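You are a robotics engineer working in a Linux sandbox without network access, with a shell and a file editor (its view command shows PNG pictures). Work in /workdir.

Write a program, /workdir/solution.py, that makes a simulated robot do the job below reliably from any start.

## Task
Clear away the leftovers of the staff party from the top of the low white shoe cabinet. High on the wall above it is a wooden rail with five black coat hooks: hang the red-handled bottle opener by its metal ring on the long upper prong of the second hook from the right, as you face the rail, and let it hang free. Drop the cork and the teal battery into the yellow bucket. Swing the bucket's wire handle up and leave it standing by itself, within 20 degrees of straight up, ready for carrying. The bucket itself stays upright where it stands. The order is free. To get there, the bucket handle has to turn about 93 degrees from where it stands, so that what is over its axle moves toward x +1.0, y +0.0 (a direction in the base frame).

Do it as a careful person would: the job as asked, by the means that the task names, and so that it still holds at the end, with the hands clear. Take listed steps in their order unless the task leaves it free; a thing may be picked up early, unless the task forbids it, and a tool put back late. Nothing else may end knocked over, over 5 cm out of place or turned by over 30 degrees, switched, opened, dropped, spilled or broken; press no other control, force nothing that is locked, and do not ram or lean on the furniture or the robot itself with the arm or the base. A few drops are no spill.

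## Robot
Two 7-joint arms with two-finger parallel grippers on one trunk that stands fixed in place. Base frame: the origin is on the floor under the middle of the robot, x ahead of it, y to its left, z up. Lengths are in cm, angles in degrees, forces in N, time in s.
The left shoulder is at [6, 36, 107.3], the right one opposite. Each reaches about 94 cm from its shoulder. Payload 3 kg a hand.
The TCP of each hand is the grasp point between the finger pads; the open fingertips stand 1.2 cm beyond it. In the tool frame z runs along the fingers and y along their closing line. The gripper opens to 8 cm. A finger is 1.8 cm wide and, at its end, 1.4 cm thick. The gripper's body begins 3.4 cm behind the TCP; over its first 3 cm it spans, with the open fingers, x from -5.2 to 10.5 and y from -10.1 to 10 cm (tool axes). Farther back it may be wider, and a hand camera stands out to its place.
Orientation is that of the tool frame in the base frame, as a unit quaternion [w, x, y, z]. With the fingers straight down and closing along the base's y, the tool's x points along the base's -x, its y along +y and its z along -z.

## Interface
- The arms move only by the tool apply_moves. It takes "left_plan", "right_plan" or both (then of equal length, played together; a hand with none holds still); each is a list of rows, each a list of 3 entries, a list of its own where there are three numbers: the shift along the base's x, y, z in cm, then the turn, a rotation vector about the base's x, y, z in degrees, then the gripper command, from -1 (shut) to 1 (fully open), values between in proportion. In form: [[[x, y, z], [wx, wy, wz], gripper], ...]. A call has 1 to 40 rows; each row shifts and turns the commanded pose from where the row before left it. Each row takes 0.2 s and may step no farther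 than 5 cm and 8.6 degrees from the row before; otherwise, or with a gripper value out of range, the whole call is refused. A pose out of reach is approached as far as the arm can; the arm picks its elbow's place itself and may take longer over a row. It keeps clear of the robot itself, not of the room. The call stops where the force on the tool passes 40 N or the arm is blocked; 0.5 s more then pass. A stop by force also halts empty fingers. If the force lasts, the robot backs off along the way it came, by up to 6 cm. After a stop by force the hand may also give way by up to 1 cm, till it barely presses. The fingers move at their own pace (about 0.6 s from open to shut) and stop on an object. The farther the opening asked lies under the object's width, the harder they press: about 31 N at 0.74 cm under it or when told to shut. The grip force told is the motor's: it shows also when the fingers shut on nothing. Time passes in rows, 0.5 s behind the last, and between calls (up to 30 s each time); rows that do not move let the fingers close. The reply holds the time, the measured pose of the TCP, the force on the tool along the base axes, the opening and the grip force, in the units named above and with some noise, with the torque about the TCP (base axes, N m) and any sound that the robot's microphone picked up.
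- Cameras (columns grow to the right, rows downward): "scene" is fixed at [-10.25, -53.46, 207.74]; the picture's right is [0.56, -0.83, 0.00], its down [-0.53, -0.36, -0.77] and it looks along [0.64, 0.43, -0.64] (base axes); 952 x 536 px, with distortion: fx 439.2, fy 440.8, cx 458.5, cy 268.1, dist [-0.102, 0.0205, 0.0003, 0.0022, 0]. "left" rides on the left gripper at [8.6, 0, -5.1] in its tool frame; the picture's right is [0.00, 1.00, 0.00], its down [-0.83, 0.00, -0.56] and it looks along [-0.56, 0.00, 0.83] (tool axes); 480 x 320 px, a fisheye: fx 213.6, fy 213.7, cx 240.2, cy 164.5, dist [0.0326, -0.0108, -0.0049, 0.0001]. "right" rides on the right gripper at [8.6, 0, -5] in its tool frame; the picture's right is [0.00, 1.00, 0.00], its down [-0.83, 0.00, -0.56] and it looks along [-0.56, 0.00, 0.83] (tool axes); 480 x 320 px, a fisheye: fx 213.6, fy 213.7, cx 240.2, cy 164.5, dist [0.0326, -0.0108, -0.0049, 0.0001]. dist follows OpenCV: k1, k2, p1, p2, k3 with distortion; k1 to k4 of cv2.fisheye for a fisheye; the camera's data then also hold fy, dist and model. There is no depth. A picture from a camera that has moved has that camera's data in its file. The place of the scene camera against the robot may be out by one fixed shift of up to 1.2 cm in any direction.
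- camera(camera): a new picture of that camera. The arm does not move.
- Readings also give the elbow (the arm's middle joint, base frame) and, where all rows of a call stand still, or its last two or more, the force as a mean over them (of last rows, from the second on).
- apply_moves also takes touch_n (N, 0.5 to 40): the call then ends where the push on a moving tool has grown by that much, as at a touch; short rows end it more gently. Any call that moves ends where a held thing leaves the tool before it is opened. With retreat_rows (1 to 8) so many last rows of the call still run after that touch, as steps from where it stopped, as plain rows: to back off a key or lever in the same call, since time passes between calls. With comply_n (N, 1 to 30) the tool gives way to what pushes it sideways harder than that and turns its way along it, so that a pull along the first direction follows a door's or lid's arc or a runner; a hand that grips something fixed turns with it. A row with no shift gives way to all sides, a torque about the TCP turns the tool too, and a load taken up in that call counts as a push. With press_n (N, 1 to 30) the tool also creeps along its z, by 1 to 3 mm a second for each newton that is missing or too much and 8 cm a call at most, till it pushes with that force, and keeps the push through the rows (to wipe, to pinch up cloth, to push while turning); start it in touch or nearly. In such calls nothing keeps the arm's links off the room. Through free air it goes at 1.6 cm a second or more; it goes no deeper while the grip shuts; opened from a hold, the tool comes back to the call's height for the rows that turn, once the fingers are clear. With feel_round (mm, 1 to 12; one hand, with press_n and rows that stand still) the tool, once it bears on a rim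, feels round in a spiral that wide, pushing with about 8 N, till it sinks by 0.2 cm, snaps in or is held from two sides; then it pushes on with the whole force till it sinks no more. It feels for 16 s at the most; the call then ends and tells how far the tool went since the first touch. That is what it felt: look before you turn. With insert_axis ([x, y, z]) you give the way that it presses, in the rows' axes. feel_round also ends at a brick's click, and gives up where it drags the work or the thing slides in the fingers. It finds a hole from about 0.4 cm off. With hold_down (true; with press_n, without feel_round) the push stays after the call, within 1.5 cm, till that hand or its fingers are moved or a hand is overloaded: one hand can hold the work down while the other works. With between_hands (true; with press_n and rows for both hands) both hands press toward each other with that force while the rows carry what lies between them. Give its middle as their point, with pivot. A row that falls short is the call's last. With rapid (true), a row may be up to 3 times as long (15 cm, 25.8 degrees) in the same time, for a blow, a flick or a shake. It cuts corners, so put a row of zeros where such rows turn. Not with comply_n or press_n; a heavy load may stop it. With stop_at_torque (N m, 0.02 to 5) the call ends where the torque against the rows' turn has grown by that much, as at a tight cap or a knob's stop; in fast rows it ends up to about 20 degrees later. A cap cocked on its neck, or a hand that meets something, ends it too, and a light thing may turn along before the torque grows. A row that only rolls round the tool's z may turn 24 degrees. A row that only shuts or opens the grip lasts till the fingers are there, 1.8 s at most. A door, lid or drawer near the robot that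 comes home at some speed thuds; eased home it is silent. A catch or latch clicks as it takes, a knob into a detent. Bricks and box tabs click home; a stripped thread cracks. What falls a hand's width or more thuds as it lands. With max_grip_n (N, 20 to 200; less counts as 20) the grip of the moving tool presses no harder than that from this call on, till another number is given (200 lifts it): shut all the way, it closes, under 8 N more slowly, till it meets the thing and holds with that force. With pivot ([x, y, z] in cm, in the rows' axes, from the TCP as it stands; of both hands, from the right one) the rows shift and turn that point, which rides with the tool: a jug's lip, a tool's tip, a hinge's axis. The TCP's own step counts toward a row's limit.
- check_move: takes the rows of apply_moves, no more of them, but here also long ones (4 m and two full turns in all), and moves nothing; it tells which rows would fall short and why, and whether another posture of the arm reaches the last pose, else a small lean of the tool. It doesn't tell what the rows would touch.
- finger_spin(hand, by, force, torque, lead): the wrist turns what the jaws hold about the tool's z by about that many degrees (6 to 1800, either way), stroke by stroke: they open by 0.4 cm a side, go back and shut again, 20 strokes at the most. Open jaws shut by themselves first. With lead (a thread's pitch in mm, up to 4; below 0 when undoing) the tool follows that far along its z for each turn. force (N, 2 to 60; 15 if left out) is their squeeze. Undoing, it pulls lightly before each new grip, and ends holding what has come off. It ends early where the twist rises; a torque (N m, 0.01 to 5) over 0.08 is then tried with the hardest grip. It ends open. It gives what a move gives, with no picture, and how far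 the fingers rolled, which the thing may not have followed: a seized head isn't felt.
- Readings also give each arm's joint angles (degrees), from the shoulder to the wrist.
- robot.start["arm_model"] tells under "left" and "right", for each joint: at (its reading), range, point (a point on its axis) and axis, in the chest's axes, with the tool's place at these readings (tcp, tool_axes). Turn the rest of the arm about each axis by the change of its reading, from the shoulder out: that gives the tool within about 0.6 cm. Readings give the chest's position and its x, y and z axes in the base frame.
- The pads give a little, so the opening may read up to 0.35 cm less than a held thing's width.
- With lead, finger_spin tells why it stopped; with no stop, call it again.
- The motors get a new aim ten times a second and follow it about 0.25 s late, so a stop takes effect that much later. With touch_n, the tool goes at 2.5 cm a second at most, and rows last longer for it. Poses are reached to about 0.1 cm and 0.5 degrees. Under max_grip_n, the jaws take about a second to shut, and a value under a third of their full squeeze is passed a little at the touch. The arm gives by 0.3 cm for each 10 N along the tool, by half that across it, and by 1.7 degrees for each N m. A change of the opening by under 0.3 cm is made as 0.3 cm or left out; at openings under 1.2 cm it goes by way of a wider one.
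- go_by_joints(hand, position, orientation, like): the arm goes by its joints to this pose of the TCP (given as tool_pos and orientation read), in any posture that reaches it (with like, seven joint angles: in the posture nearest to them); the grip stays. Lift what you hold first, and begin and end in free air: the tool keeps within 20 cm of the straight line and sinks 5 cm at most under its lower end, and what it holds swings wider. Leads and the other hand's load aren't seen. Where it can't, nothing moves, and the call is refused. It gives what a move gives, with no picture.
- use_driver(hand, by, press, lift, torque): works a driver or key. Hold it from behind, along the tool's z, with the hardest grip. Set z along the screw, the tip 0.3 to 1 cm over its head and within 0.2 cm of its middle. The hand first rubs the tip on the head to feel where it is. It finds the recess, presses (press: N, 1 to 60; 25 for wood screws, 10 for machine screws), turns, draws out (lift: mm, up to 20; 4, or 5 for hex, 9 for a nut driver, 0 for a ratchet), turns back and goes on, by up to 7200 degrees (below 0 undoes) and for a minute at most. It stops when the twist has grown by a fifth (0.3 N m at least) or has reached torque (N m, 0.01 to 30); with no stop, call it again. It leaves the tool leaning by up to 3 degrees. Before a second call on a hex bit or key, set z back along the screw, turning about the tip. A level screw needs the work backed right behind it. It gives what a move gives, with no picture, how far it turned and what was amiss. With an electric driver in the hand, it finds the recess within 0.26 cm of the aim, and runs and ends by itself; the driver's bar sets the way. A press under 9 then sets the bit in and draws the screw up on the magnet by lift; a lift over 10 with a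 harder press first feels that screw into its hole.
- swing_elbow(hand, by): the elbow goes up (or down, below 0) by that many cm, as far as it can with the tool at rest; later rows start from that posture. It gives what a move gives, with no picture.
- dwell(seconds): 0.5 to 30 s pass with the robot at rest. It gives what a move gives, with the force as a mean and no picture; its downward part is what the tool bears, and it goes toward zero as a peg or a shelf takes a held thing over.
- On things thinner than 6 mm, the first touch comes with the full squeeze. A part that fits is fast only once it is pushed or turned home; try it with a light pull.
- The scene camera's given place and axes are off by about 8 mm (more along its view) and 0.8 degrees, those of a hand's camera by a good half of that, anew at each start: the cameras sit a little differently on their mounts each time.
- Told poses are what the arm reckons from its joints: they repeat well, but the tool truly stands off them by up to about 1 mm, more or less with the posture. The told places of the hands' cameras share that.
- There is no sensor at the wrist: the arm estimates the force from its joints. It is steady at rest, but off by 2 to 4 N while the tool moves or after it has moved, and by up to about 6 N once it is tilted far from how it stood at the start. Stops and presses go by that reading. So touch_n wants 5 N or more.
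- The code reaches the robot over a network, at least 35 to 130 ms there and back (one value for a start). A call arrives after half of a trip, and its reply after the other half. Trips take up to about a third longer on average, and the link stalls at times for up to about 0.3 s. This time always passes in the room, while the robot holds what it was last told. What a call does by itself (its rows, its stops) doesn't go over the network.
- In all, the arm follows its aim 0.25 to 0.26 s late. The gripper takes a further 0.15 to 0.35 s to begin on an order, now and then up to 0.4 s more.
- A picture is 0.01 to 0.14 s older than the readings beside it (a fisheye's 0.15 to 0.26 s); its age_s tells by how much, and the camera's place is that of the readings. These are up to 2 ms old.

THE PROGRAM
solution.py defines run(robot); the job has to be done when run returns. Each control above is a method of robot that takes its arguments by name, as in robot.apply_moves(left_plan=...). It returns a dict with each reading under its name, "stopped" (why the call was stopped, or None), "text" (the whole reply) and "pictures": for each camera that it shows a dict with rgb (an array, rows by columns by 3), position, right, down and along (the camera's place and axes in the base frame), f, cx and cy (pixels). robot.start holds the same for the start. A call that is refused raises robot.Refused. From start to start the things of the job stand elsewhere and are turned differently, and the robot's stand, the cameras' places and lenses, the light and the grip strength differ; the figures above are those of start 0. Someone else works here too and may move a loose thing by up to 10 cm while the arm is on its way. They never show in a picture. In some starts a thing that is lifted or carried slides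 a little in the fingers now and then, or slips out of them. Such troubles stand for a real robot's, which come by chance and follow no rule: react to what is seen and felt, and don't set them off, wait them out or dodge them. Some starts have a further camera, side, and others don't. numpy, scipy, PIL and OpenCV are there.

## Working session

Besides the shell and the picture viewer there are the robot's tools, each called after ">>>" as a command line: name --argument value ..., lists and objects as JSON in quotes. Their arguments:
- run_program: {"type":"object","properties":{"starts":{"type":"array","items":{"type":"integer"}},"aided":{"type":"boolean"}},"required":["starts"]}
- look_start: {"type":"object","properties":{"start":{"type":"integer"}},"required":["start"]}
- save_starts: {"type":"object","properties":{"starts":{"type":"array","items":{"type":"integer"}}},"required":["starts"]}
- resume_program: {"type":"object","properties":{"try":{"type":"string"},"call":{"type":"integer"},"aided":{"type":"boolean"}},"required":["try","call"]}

Start 0 reads:
clock: 0.0
left_tool_pos: [57.35, 35.94, 130.61]
left_orientation: [0.0, 0.0, 1.0, 0.001]
left_ft_force: [0.0, 0.0, 0.0]
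left_torque: [0.0, 0.0, 0.0]
left_width: 7.99
left_grasp_force: 0.0
left_joint angles: [-0.6, -5.7, 0.7, 90.4, 0.0, 95.3, 0.0]
left_elbow: [11.1, 35.99, 139.59]
right_tool_pos: [57.32, -35.98, 130.61]
right_orientation: [0.0, 0.0, 1.0, 0.0]
right_ft_force: [0.0, 0.0, 0.0]
right_torque: [0.0, 0.0, 0.0]
right_width: 7.99
right_grasp_force: 0.1
right_joint angles: [0.0, -5.8, 0.0, 90.5, 0.0, 95.3, 0.0]
right_elbow: [11.01, -36.02, 139.6]
chest position: [0.02, -0.01, 107.31]
chest axes: [[1.0, 0.0, 0.0], [0.0, 1.0, 0.0], [0.0, 0.0, 1.0]]
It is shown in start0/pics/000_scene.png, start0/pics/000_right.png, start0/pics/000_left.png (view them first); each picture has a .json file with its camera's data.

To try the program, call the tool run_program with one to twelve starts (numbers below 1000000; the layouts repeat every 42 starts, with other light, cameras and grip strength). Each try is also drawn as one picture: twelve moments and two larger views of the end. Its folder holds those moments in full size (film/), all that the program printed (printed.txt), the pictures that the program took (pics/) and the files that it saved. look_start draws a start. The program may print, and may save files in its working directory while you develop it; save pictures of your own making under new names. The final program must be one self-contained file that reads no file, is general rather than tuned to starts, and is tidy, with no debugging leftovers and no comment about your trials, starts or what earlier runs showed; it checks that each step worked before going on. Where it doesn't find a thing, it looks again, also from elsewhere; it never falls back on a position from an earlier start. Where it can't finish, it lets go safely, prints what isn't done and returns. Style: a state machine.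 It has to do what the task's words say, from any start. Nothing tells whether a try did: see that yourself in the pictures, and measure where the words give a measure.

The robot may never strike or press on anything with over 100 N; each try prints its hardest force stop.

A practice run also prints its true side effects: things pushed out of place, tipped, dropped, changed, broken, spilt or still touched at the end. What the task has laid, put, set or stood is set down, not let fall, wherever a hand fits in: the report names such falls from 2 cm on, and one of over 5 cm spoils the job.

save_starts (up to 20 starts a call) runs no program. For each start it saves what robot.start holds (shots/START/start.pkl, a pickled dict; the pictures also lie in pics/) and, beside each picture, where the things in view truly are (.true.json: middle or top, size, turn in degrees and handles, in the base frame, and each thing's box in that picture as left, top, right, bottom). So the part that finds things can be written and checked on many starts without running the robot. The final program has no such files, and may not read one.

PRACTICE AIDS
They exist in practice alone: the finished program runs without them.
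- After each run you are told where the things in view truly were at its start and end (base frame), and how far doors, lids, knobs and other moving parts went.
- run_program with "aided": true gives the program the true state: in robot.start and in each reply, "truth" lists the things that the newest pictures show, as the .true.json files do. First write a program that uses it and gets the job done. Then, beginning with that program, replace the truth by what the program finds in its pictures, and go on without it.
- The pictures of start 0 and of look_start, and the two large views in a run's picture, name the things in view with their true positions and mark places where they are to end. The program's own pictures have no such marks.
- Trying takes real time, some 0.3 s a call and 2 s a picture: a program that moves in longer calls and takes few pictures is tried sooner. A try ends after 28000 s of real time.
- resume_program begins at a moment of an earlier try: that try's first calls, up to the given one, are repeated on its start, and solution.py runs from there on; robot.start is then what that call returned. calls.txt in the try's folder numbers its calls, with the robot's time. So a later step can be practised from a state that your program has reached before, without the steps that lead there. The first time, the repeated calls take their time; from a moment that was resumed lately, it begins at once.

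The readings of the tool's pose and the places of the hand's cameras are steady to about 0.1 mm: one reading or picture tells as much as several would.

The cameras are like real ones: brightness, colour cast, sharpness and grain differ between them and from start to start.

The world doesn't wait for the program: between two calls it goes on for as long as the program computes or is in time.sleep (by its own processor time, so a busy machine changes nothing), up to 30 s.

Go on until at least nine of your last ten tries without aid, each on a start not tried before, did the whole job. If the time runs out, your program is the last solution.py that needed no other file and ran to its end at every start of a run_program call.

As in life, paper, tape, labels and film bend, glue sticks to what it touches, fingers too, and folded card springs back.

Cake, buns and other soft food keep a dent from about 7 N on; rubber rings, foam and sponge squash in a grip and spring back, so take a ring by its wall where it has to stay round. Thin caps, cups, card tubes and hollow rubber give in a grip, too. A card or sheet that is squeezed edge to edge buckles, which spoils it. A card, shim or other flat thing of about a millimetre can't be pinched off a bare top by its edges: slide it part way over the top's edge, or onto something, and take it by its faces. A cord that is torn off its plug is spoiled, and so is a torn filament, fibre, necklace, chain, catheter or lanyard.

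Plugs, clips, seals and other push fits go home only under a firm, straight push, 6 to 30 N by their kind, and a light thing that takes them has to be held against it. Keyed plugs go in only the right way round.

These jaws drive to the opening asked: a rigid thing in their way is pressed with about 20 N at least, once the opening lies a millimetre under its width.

```bash
cd /workdir; ls -laR . | head -50; cat start0/pics/*.json; nproc; free -g; python3 -c "import cv2, numpy, scipy; print(cv2.__version__, numpy.__version__, scipy.__version__)"
```

```text
.:
total 16
drwxr-xr-x  4 agent agent 4096 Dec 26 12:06 .
drwxr-xr-x 22 root  root  4096 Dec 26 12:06 ..
drwxr-xr-x  2 agent agent 4096 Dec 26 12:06 pics
drwxr-xr-x  3 agent agent 4096 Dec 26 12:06 start0

./pics:
total 8
drwxr-xr-x 2 agent agent 4096 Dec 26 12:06 .
drwxr-xr-x 4 agent agent 4096 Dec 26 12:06 ..

./start0:
total 12
drwxr-xr-x 3 agent agent 4096 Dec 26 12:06 .
drwxr-xr-x 4 agent agent 4096 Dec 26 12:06 ..
drwxr-xr-x 2 agent agent 4096 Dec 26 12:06 pics

./start0/pics:
total 1020
drwxr-xr-x 2 agent agent   4096 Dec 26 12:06 .
drwxr-xr-x 3 agent agent   4096 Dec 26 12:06 ..
-rw-r--r-- 1 agent agent    269 Jan  1  1970 000_left.json
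-rw-r--r-- 1 agent agent 174272 Jan  1  1970 000_left.png
-rw-r--r-- 1 agent agent    271 Jan  1  1970 000_right.json
-rw-r--r-- 1 agent agent 171146 Jan  1  1970 000_right.png
-rw-r--r-- 1 agent agent    275 Jan  1  1970 000_scene.json
-rw-r--r-- 1 agent agent 674399 Jan  1  1970 000_scene.png
{"position": [48.73, 36.02, 135.56], "right": [0.0004, 1.0, 0.0026], "down": [0.8267, -0.0017, 0.5627], "along": [0.5627, 0.002, -0.8267], "f": 213.6, "cx": 240.2, "cy": 164.5, "fy": 213.7, "dist": [0.0326, -0.0108, -0.0049, 0.0001], "model": "fisheye", "age_s": 0.192}{"position": [48.71, -35.97, 135.66], "right": [0.0005, 1.0, 0.0015], "down": [0.8263, -0.0012, 0.5633], "along": [0.5633, 0.0009, -0.8263], "f": 213.6, "cx": 240.2, "cy": 164.5, "fy": 213.7, "dist": [0.0326, -0.0108, -0.0049, 0.0001], "model": "fisheye", "age_s": 0.236}{"position": [-10.25, -53.46, 207.74], "right": [0.5606, -0.8281, 0.0], "down": [-0.5297, -0.3586, -0.7687], "along": [0.6365, 0.4309, -0.6396], "f": 439.2, "cx": 458.5, "cy": 268.1, "fy": 440.8, "dist": [-0.102, 0.0205, 0.0003, 0.0022, 0], "model": "radial", "age_s": 0.091}2
               total        used        free      shared  buff/cache   available
Mem:               3           0           3           0           0           3
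Swap:              0           0           0
4.12.0 2.3.5 1.16.1
```

View /workdir/start0/pics/000_scene.png

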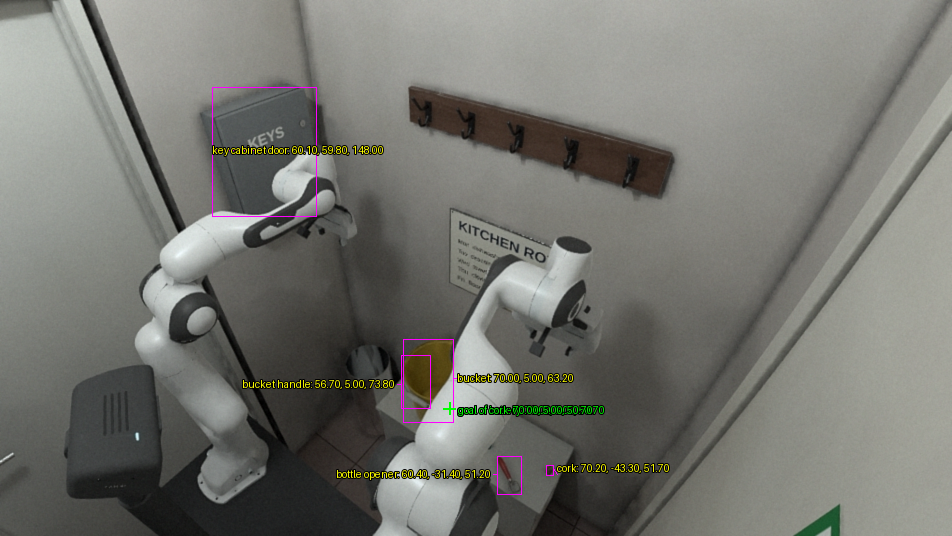

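View /workdir/start0/pics/000_right.png

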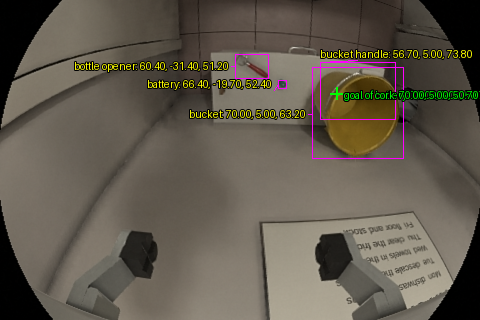

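View /workdir/start0/pics/000_left.png

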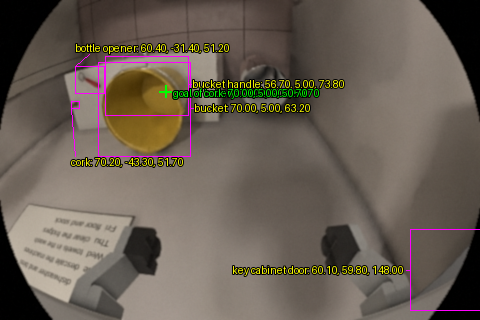

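>>> save_starts --starts '[0,1,2,3,4,5,6,7,8,9,10,11,12,13,14,15,16,17,18,19]'

```text
shots/0: start.pkl, pics/000_scene.true.json, pics/000_right.true.json, pics/000_left.true.json
shots/1: start.pkl, pics/000_scene.true.json, pics/000_right.true.json, pics/000_left.true.json, pics/000_side.true.json
shots/2: start.pkl, pics/000_scene.true.json, pics/000_right.true.json, pics/000_left.true.json
shots/3: start.pkl, pics/000_scene.true.json, pics/000_right.true.json, pics/000_left.true.json
shots/4: start.pkl, pics/000_scene.true.json, pics/000_right.true.json, pics/000_left.true.json, pics/000_side.true.json
shots/5: start.pkl, pics/000_scene.true.json, pics/000_right.true.json, pics/000_left.true.json
shots/6: start.pkl, pics/000_scene.true.json, pics/000_right.true.json, pics/000_left.true.json
shots/7: start.pkl, pics/000_scene.true.json, pics/000_right.true.json, pics/000_left.true.json
shots/8: start.pkl, pics/000_scene.true.json, pics/000_right.true.json, pics/000_left.true.json
shots/9: start.pkl, pics/000_scene.true.json, pics/000_right.true.json, pics/000_left.true.json
shots/10: start.pkl, pics/000_scene.true.json, pics/000_right.true.json, pics/000_left.true.json, pics/000_side.true.json
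shots/11: start.pkl, pics/000_scene.true.json, pics/000_right.true.json, pics/000_left.true.json
shots/12: start.pkl, pics/000_scene.true.json, pics/000_right.true.json, pics/000_left.true.json, pics/000_side.true.json
shots/13: start.pkl, pics/000_scene.true.json, pics/000_right.true.json, pics/000_left.true.json, pics/000_side.true.json
shots/14: start.pkl, pics/000_scene.true.json, pics/000_right.true.json, pics/000_left.true.json, pics/000_side.true.json
shots/15: start.pkl, pics/000_scene.true.json, pics/000_right.true.json, pics/000_left.true.json
shots/16: start.pkl, pics/000_scene.true.json, pics/000_right.true.json, pics/000_left.true.json
shots/17: start.pkl, pics/000_scene.true.json, pics/000_right.true.json, pics/000_left.true.json
shots/18: start.pkl, pics/000_scene.true.json, pics/000_right.true.json, pics/000_left.true.json
shots/19: start.pkl, pics/000_scene.true.json, pics/000_right.true.json, pics/000_left.true.json
```

>>> save_starts --starts '[20,21,22,23,24,25,26,27,28,29,30,31,32,33,34,35,36,37,38,39]'

```text
shots/20: start.pkl, pics/000_scene.true.json, pics/000_right.true.json, pics/000_left.true.json
shots/21: start.pkl, pics/000_scene.true.json, pics/000_right.true.json, pics/000_left.true.json
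shots/22: start.pkl, pics/000_scene.true.json, pics/000_right.true.json, pics/000_left.true.json
shots/23: start.pkl, pics/000_scene.true.json, pics/000_right.true.json, pics/000_left.true.json, pics/000_side.true.json
shots/24: start.pkl, pics/000_scene.true.json, pics/000_right.true.json, pics/000_left.true.json, pics/000_side.true.json
shots/25: start.pkl, pics/000_scene.true.json, pics/000_right.true.json, pics/000_left.true.json
shots/26: start.pkl, pics/000_scene.true.json, pics/000_right.true.json, pics/000_left.true.json
shots/27: start.pkl, pics/000_scene.true.json, pics/000_right.true.json, pics/000_left.true.json, pics/000_side.true.json
shots/28: start.pkl, pics/000_scene.true.json, pics/000_right.true.json, pics/000_left.true.json, pics/000_side.true.json
shots/29: start.pkl, pics/000_scene.true.json, pics/000_right.true.json, pics/000_left.true.json
shots/30: start.pkl, pics/000_scene.true.json, pics/000_right.true.json, pics/000_left.true.json
shots/31: start.pkl, pics/000_scene.true.json, pics/000_right.true.json, pics/000_left.true.json
shots/32: start.pkl, pics/000_scene.true.json, pics/000_right.true.json, pics/000_left.true.json, pics/000_side.true.json
shots/33: start.pkl, pics/000_scene.true.json, pics/000_right.true.json, pics/000_left.true.json
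shots/34: start.pkl, pics/000_scene.true.json, pics/000_right.true.json, pics/000_left.true.json, pics/000_side.true.json
shots/35: start.pkl, pics/000_scene.true.json, pics/000_right.true.json, pics/000_left.true.json
shots/36: start.pkl, pics/000_scene.true.json, pics/000_right.true.json, pics/000_left.true.json, pics/000_side.true.json
shots/37: start.pkl, pics/000_scene.true.json, pics/000_right.true.json, pics/000_left.true.json
shots/38: start.pkl, pics/000_scene.true.json, pics/000_right.true.json, pics/000_left.true.json
shots/39: start.pkl, pics/000_scene.true.json, pics/000_right.true.json, pics/000_left.true.json, pics/000_side.true.json
```

```bash
cd /workdir; ls -R shots/1; cat shots/1/pics/*.true.json | head -150; python3 -c "
import pickle,numpy as np
d=pickle.load(open('shots/1/start.pkl','rb'))
for k,v in d.items():
    if k=='pictures':
        for c,p in v.items(): print(c,{a:(b.shape if a=='rgb' else b) for a,b in p.items()})
    else: print(k,repr(v))
"
```

```text
shots/1:
pics
start.pkl

shots/1/pics:
000_left.json
000_left.png
000_left.true.json
000_right.json
000_right.png
000_right.true.json
000_scene.json
000_scene.png
000_scene.true.json
000_side.json
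000_side.png
000_side.true.json
{"time_s": 0.0, "things": [{"name": "bottle opener", "centre": [23.8, -88.8, 51.2], "size": [14.0, 4.1, 2.3], "yaw": 44.0, "tilt": 0, "foot_top_z": [50.0, 52.3], "handles": [[21.5, -90.9, 51.1]], "box": [8, 61, 32, 92]}, {"name": "fourth coat hooks hook", "top": [35.7, -83.8, 166.8], "size": [0.8, 1.5], "yaw": -135.0}, {"name": "battery", "centre": [21.1, -65.7, 52.4], "size": [2.6, 2.6, 4.8], "yaw": 32.0, "tilt": 0, "foot_top_z": [50.0, 54.8], "box": [32, 58, 43, 69]}, {"name": "bucket", "centre": [49.5, -56.6, 63.2], "size": [28.0, 27.6, 26.5], "yaw": -135.0, "tilt": 0, "foot_top_z": [50.0, 76.5], "box": [10, 85, 81, 160]}, {"name": "cork", "centre": [23.9, -80.9, 51.7], "size": [2.4, 2.4, 3.5], "yaw": 81.0, "tilt": 0, "foot_top_z": [50.0, 53.5], "box": [21, 70, 29, 78]}, {"name": "bucket handle", "centre": [40.1, -47.2, 73.8], "handles": [[39.2, -46.3, 73.7]], "moves": "turns", "axis": [-0.71, -0.71, 0.0], "pivot": [49.5, -56.6, 74.5], "now": 93.0, "shut_open": [93.0, -93.0], "box": [13, 89, 60, 153]}, {"name": "entrance door", "centre": [39.9, 54.0, 99.9], "handles": [[26.3, 78.9, 97.8]], "moves": "turns", "axis": [0.0, 0.0, -1.0], "pivot": [69.3, 28.0, 100.0], "now": 0.0, "shut_open": [0.0, 100.0], "box": [186, -46, 459, 362]}]}{"time_s": 0.0, "things": [{"name": "bottle opener", "centre": [23.8, -88.8, 51.2], "size": [14.0, 4.1, 2.3], "yaw": 44.0, "tilt": 0, "foot_top_z": [50.0, 52.3], "handles": [[21.5, -90.9, 51.1]], "box": [200, 87, 229, 113]}, {"name": "fourth coat hooks hook", "top": [35.7, -83.8, 166.8], "size": [0.8, 1.5], "yaw": -135.0}, {"name": "battery", "centre": [21.1, -65.7, 52.4], "size": [2.6, 2.6, 4.8], "yaw": 32.0, "tilt": 0, "foot_top_z": [50.0, 54.8], "box": [269, 90, 276, 99]}, {"name": "bucket", "centre": [49.5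, -56.6, 63.2], "size": [28.0, 27.6, 26.5], "yaw": -135.0, "tilt": 0, "foot_top_z": [50.0, 76.5], "box": [262, 133, 334, 215]}, {"name": "cork", "centre": [23.9, -80.9, 51.7], "size": [2.4, 2.4, 3.5], "yaw": 81.0, "tilt": 0, "foot_top_z": [50.0, 53.5]}, {"name": "bucket handle", "centre": [40.1, -47.2, 73.8], "handles": [[39.2, -46.3, 73.7]], "moves": "turns", "axis": [-0.71, -0.71, 0.0], "pivot": [49.5, -56.6, 74.5], "now": 93.0, "shut_open": [93.0, -93.0], "box": [273, 152, 336, 179]}, {"name": "entrance door", "centre": [39.9, 54.0, 99.9], "handles": [[26.3, 78.9, 97.8]], "moves": "turns", "axis": [0.0, 0.0, -1.0], "pivot": [69.3, 28.0, 100.0], "now": 0.0, "shut_open": [0.0, 100.0], "box": [352, 100, 484, 318]}]}{"time_s": 0.0, "things": [{"name": "bottle opener", "centre": [23.8, -88.8, 51.2], "size": [14.0, 4.1, 2.3], "yaw": 44.0, "tilt": 0, "foot_top_z": [50.0, 52.3], "handles": [[21.5, -90.9, 51.1]], "box": [583, 424, 617, 461]}, {"name": "fourth coat hooks hook", "top": [35.7, -83.8, 166.8], "size": [0.8, 1.5], "yaw": -135.0}, {"name": "battery", "centre": [21.1, -65.7, 52.4], "size": [2.6, 2.6, 4.8], "yaw": 32.0, "tilt": 0, "foot_top_z": [50.0, 54.8], "box": [528, 430, 537, 442]}, {"name": "bucket", "centre": [49.5, -56.6, 63.2], "size": [28.0, 27.6, 26.5], "yaw": -135.0, "tilt": 0, "foot_top_z": [50.0, 76.5], "box": [487, 290, 566, 385]}, {"name": "cork", "centre": [23.9, -80.9, 51.7], "size": [2.4, 2.4, 3.5], "yaw": 81.0, "tilt": 0, "foot_top_z": [50.0, 53.5], "box": [574, 432, 582, 442]}, {"name": "bucket handle", "centre": [40.1, -47.2, 73.8], "handles": [[39.2, -46.3, 73.7]], "moves": "turns", "axis": [-0.71, -0.71, 0.0], "pivot": [49.5, -56.6, 74.5], "now": 93.0, "shut_open": [93.0, -93.0], "box": [481, 342, 551, 366]}, {"name": "entrance door", "centre":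 [39.9, 54.0, 99.9], "handles": [[26.3, 78.9, 97.8]], "moves": "turns", "axis": [0.0, 0.0, -1.0], "pivot": [69.3, 28.0, 100.0], "now": 0.0, "shut_open": [0.0, 100.0], "box": [-39, -31, 344, 408]}]}{"time_s": 0.0, "things": [{"name": "bottle opener", "centre": [23.8, -88.8, 51.2], "size": [14.0, 4.1, 2.3], "yaw": 44.0, "tilt": 0, "foot_top_z": [50.0, 52.3], "handles": [[21.5, -90.9, 51.1]], "box": [521, 558, 569, 589]}, {"name": "fourth coat hooks hook", "top": [35.7, -83.8, 166.8], "size": [0.8, 1.5], "yaw": -135.0}, {"name": "battery", "centre": [21.1, -65.7, 52.4], "size": [2.6, 2.6, 4.8], "yaw": 32.0, "tilt": 0, "foot_top_z": [50.0, 54.8], "box": [466, 574, 477, 592]}, {"name": "bucket", "centre": [49.5, -56.6, 63.2], "size": [28.0, 27.6, 26.5], "yaw": -135.0, "tilt": 0, "foot_top_z": [50.0, 76.5], "box": [392, 427, 472, 540]}, {"name": "cork", "centre": [23.9, -80.9, 51.7], "size": [2.4, 2.4, 3.5], "yaw": 81.0, "tilt": 0, "foot_top_z": [50.0, 53.5], "box": [514, 566, 524, 581]}, {"name": "bucket handle", "centre": [40.1, -47.2, 73.8], "handles": [[39.2, -46.3, 73.7]], "moves": "turns", "axis": [-0.71, -0.71, 0.0], "pivot": [49.5, -56.6, 74.5], "now": 93.0, "shut_open": [93.0, -93.0], "box": [423, 480, 468, 496]}, {"name": "entrance door", "centre": [39.9, 54.0, 99.9], "handles": [[26.3, 78.9, 97.8]], "moves": "turns", "axis": [0.0, 0.0, -1.0], "pivot": [69.3, 28.0, 100.0], "now": 0.0, "shut_open": [0.0, 100.0], "box": [0, 3, 184, 652]}]}stopped None
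text 'clock: 0.0\nleft_tool_pos: [34.11, 35.98, 130.57]\nleft_orientation: [-0.001, -0.001, 1.0, -0.002]\nleft_ft_force: [0.0, 0.0, 0.0]\nleft_torque: [0.0, 0.0, 0.0]\nleft_width: 7.99\nleft_grasp_force: 0.0\nleft_joint angles: [-2.2, -45.2, 1.1, 123.5, 1.0, 101.8, -1.2]\nleft_elbow: [-10.59, 35.19, 135.39]\nright_tool_pos: [6.79, -77.96, 130.62]\nright_orientation: [-0.001, 0.001, 1.0, 0.001]\nright_ft_force: [0.0, 0.0, 0.0]\nright_torque: [0.0, 0.0, 0.0]\nright_width: 7.99\nright_grasp_force: 0.0\nright_joint angles: [-75.7, -22.6, -9.9, 107.0, -3.9, 95.4, -85.1]\nright_elbow: [3.49, -31.8, 139.59]\nchest position: [-0.02, 0.0, 107.28]\nchest axes: [[1.0, 0.0, 0.0], [0.0, 1.0, 0.0], [0.0, 0.0, 1.0]]'
clock 0.0
left_tool_pos [34.11, 35.98, 130.57]
left_orientation [-0.001, -0.001, 1.0, -0.002]
left_ft_force [0.0, 0.0, 0.0]
left_torque [0.0, 0.0, 0.0]
left_width 7.99
left_grasp_force 0.0
left_joint angles [-2.2, -45.2, 1.1, 123.5, 1.0, 101.8, -1.2]
left_elbow [-10.59, 35.19, 135.39]
right_tool_pos [6.79, -77.96, 130.62]
right_orientation [-0.001, 0.001, 1.0, 0.001]
right_ft_force [0.0, 0.0, 0.0]
right_torque [0.0, 0.0, 0.0]
right_width 7.99
right_grasp_force 0.0
right_joint angles [-75.7, -22.6, -9.9, 107.0, -3.9, 95.4, -85.1]
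right_elbow [3.49, -31.8, 139.59]
chest position [-0.02, 0.0, 107.28]
chest axes [[1.0, 0.0, 0.0], [0.0, 1.0, 0.0], [0.0, 0.0, 1.0]]
scene {'position': array([-46.69, -53.63, 229.32]), 'right': array([ 0.2045, -0.9789,  0.    ]), 'down': array([-0.7746, -0.1618, -0.6113]), 'along': array([ 0.5984,  0.125 , -0.7914]), 'f': 544.6, 'cx': 458.5, 'cy': 268.1, 'fy': 546.6, 'dist': array([-0.102 ,  0.0205,  0.0003,  0.0022,  0.    ]), 'model': 'radial', 'age_s': 0.121, 'rgb': (536, 952, 3)}
right {'position': array([ -1.85, -77.98, 135.69]), 'right': array([-1.e-04,  1.e+00,  8.e-04]), 'down': array([ 8.279e-01, -3.000e-04,  5.608e-01]), 'along': array([ 5.608e-01,  7.000e-04, -8.279e-01]), 'f': 213.6, 'cx': 240.2, 'cy': 164.5, 'fy': 213.7, 'dist': array([ 0.0326, -0.0108, -0.0049,  0.0001]), 'model': 'fisheye', 'age_s': 0.206, 'rgb': (320, 480, 3)}
left {'position': array([ 25.43,  35.95, 135.5 ]), 'right': array([-0.0029,  1.    , -0.0045]), 'down': array([0.8277, 0.0049, 0.561 ]), 'along': array([ 0.561 , -0.0021, -0.8277]), 'f': 213.6, 'cx': 240.2, 'cy': 164.5, 'fy': 213.7, 'dist': array([ 0.0326, -0.0108, -0.0049,  0.0001]), 'model': 'fisheye', 'age_s': 0.188, 'rgb': (320, 480, 3)}
side {'position': array([-82.62, -18.57, 194.1 ]), 'right': array([-0.0692, -0.9976,  0.    ]), 'down': array([-0.4722,  0.0327, -0.8809]), 'along': array([ 0.8788, -0.0609, -0.4733]), 'f': 558.8, 'cx': 332.0, 'cy': 332.0, 'age_s': 0.11, 'rgb': (664, 664, 3)}
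arm_model {'left': {'at': [-2.24, -45.19, 1.13, 123.52, 1.04, 101.77, -1.16], 'range': [[-164.0, 164.0], [-99.0, 99.0], [-164.0, 164.0], [6.0, 174.0], [-164.0, 164.0], [-33.0, 179.0], [-209.0, 119.0]], 'point': [[6.0, 36.0, 0.0], [6.0, 36.0, 0.0], [-16.4, 35.12, 22.27], [-10.59, 35.19, 28.12], [25.35, 35.87, 43.96], [25.35, 35.87, 43.96], [34.13, 36.02, 33.25]], 'axis': [[0.0, 0.0, -1.0], [-0.0392, 0.9992, 0.0], [0.7089, 0.0278, -0.7048], [-0.0253, 0.9996, 0.014], [-0.9791, -0.0219, -0.2021], [-0.0216, 0.9998, -0.0037], [0.0018, 0.0038, 1.0]], 'slides': [False, False, False, False, False, False, False], 'tcp': [34.11, 35.99, 23.25], 'tool_axes': [[-1.0, -0.0013, 0.0018], [-0.0013, 1.0, -0.0038], [-0.0018, -0.0038, -1.0]]}, 'right': {'at': [-75.68, -22.62, -9.87, 107.0, -3.92, 95.41, -85.1], 'range': [[-164.0, 164.0], [-99.0, 99.0], [-164.0, 164.0], [6.0, 174.0], [-164.0, 164.0], [-33.0, 179.0], [-209.0, 119.0]], 'point': [[6.0, -36.0, 0.0], [6.0, -36.0, 0.0], [2.99, -24.22, 29.17], [3.48, -31.84, 32.3], [6.09, -69.23, 44.05], [6.09, -69.23, 44.05], [6.81, -77.98, 33.33]], 'axis': [[0.0, 0.0, 1.0], [0.9689, 0.2473, 0.0], [-0.0951, 0.3727, 0.9231], [0.9937, 0.0903, 0.066], [0.084, -0.9922, 0.0925], [0.9965, 0.0842, -0.002], [-0.0022, 0.0016, -1.0]], 'slides': [False, False, False, False, False, False, False], 'tcp': [6.79, -77.96, 23.33], 'tool_axes': [[-1.0, 0.0012, 0.0022], [0.0012, 1.0, 0.0016], [-0.0022, 0.0016, -1.0]]}}
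```

>>> save_starts --starts '[40,41,42,43,44,45]'

```text
shots/40: start.pkl, pics/000_scene.true.json, pics/000_right.true.json, pics/000_left.true.json, pics/000_side.true.json
shots/41: start.pkl, pics/000_scene.true.json, pics/000_right.true.json, pics/000_left.true.json, pics/000_side.true.json
shots/42: start.pkl, pics/000_scene.true.json, pics/000_right.true.json, pics/000_left.true.json, pics/000_side.true.json
shots/43: start.pkl, pics/000_scene.true.json, pics/000_right.true.json, pics/000_left.true.json
shots/44: start.pkl, pics/000_scene.true.json, pics/000_right.true.json, pics/000_left.true.json, pics/000_side.true.json
shots/45: start.pkl, pics/000_scene.true.json, pics/000_right.true.json, pics/000_left.true.json
```

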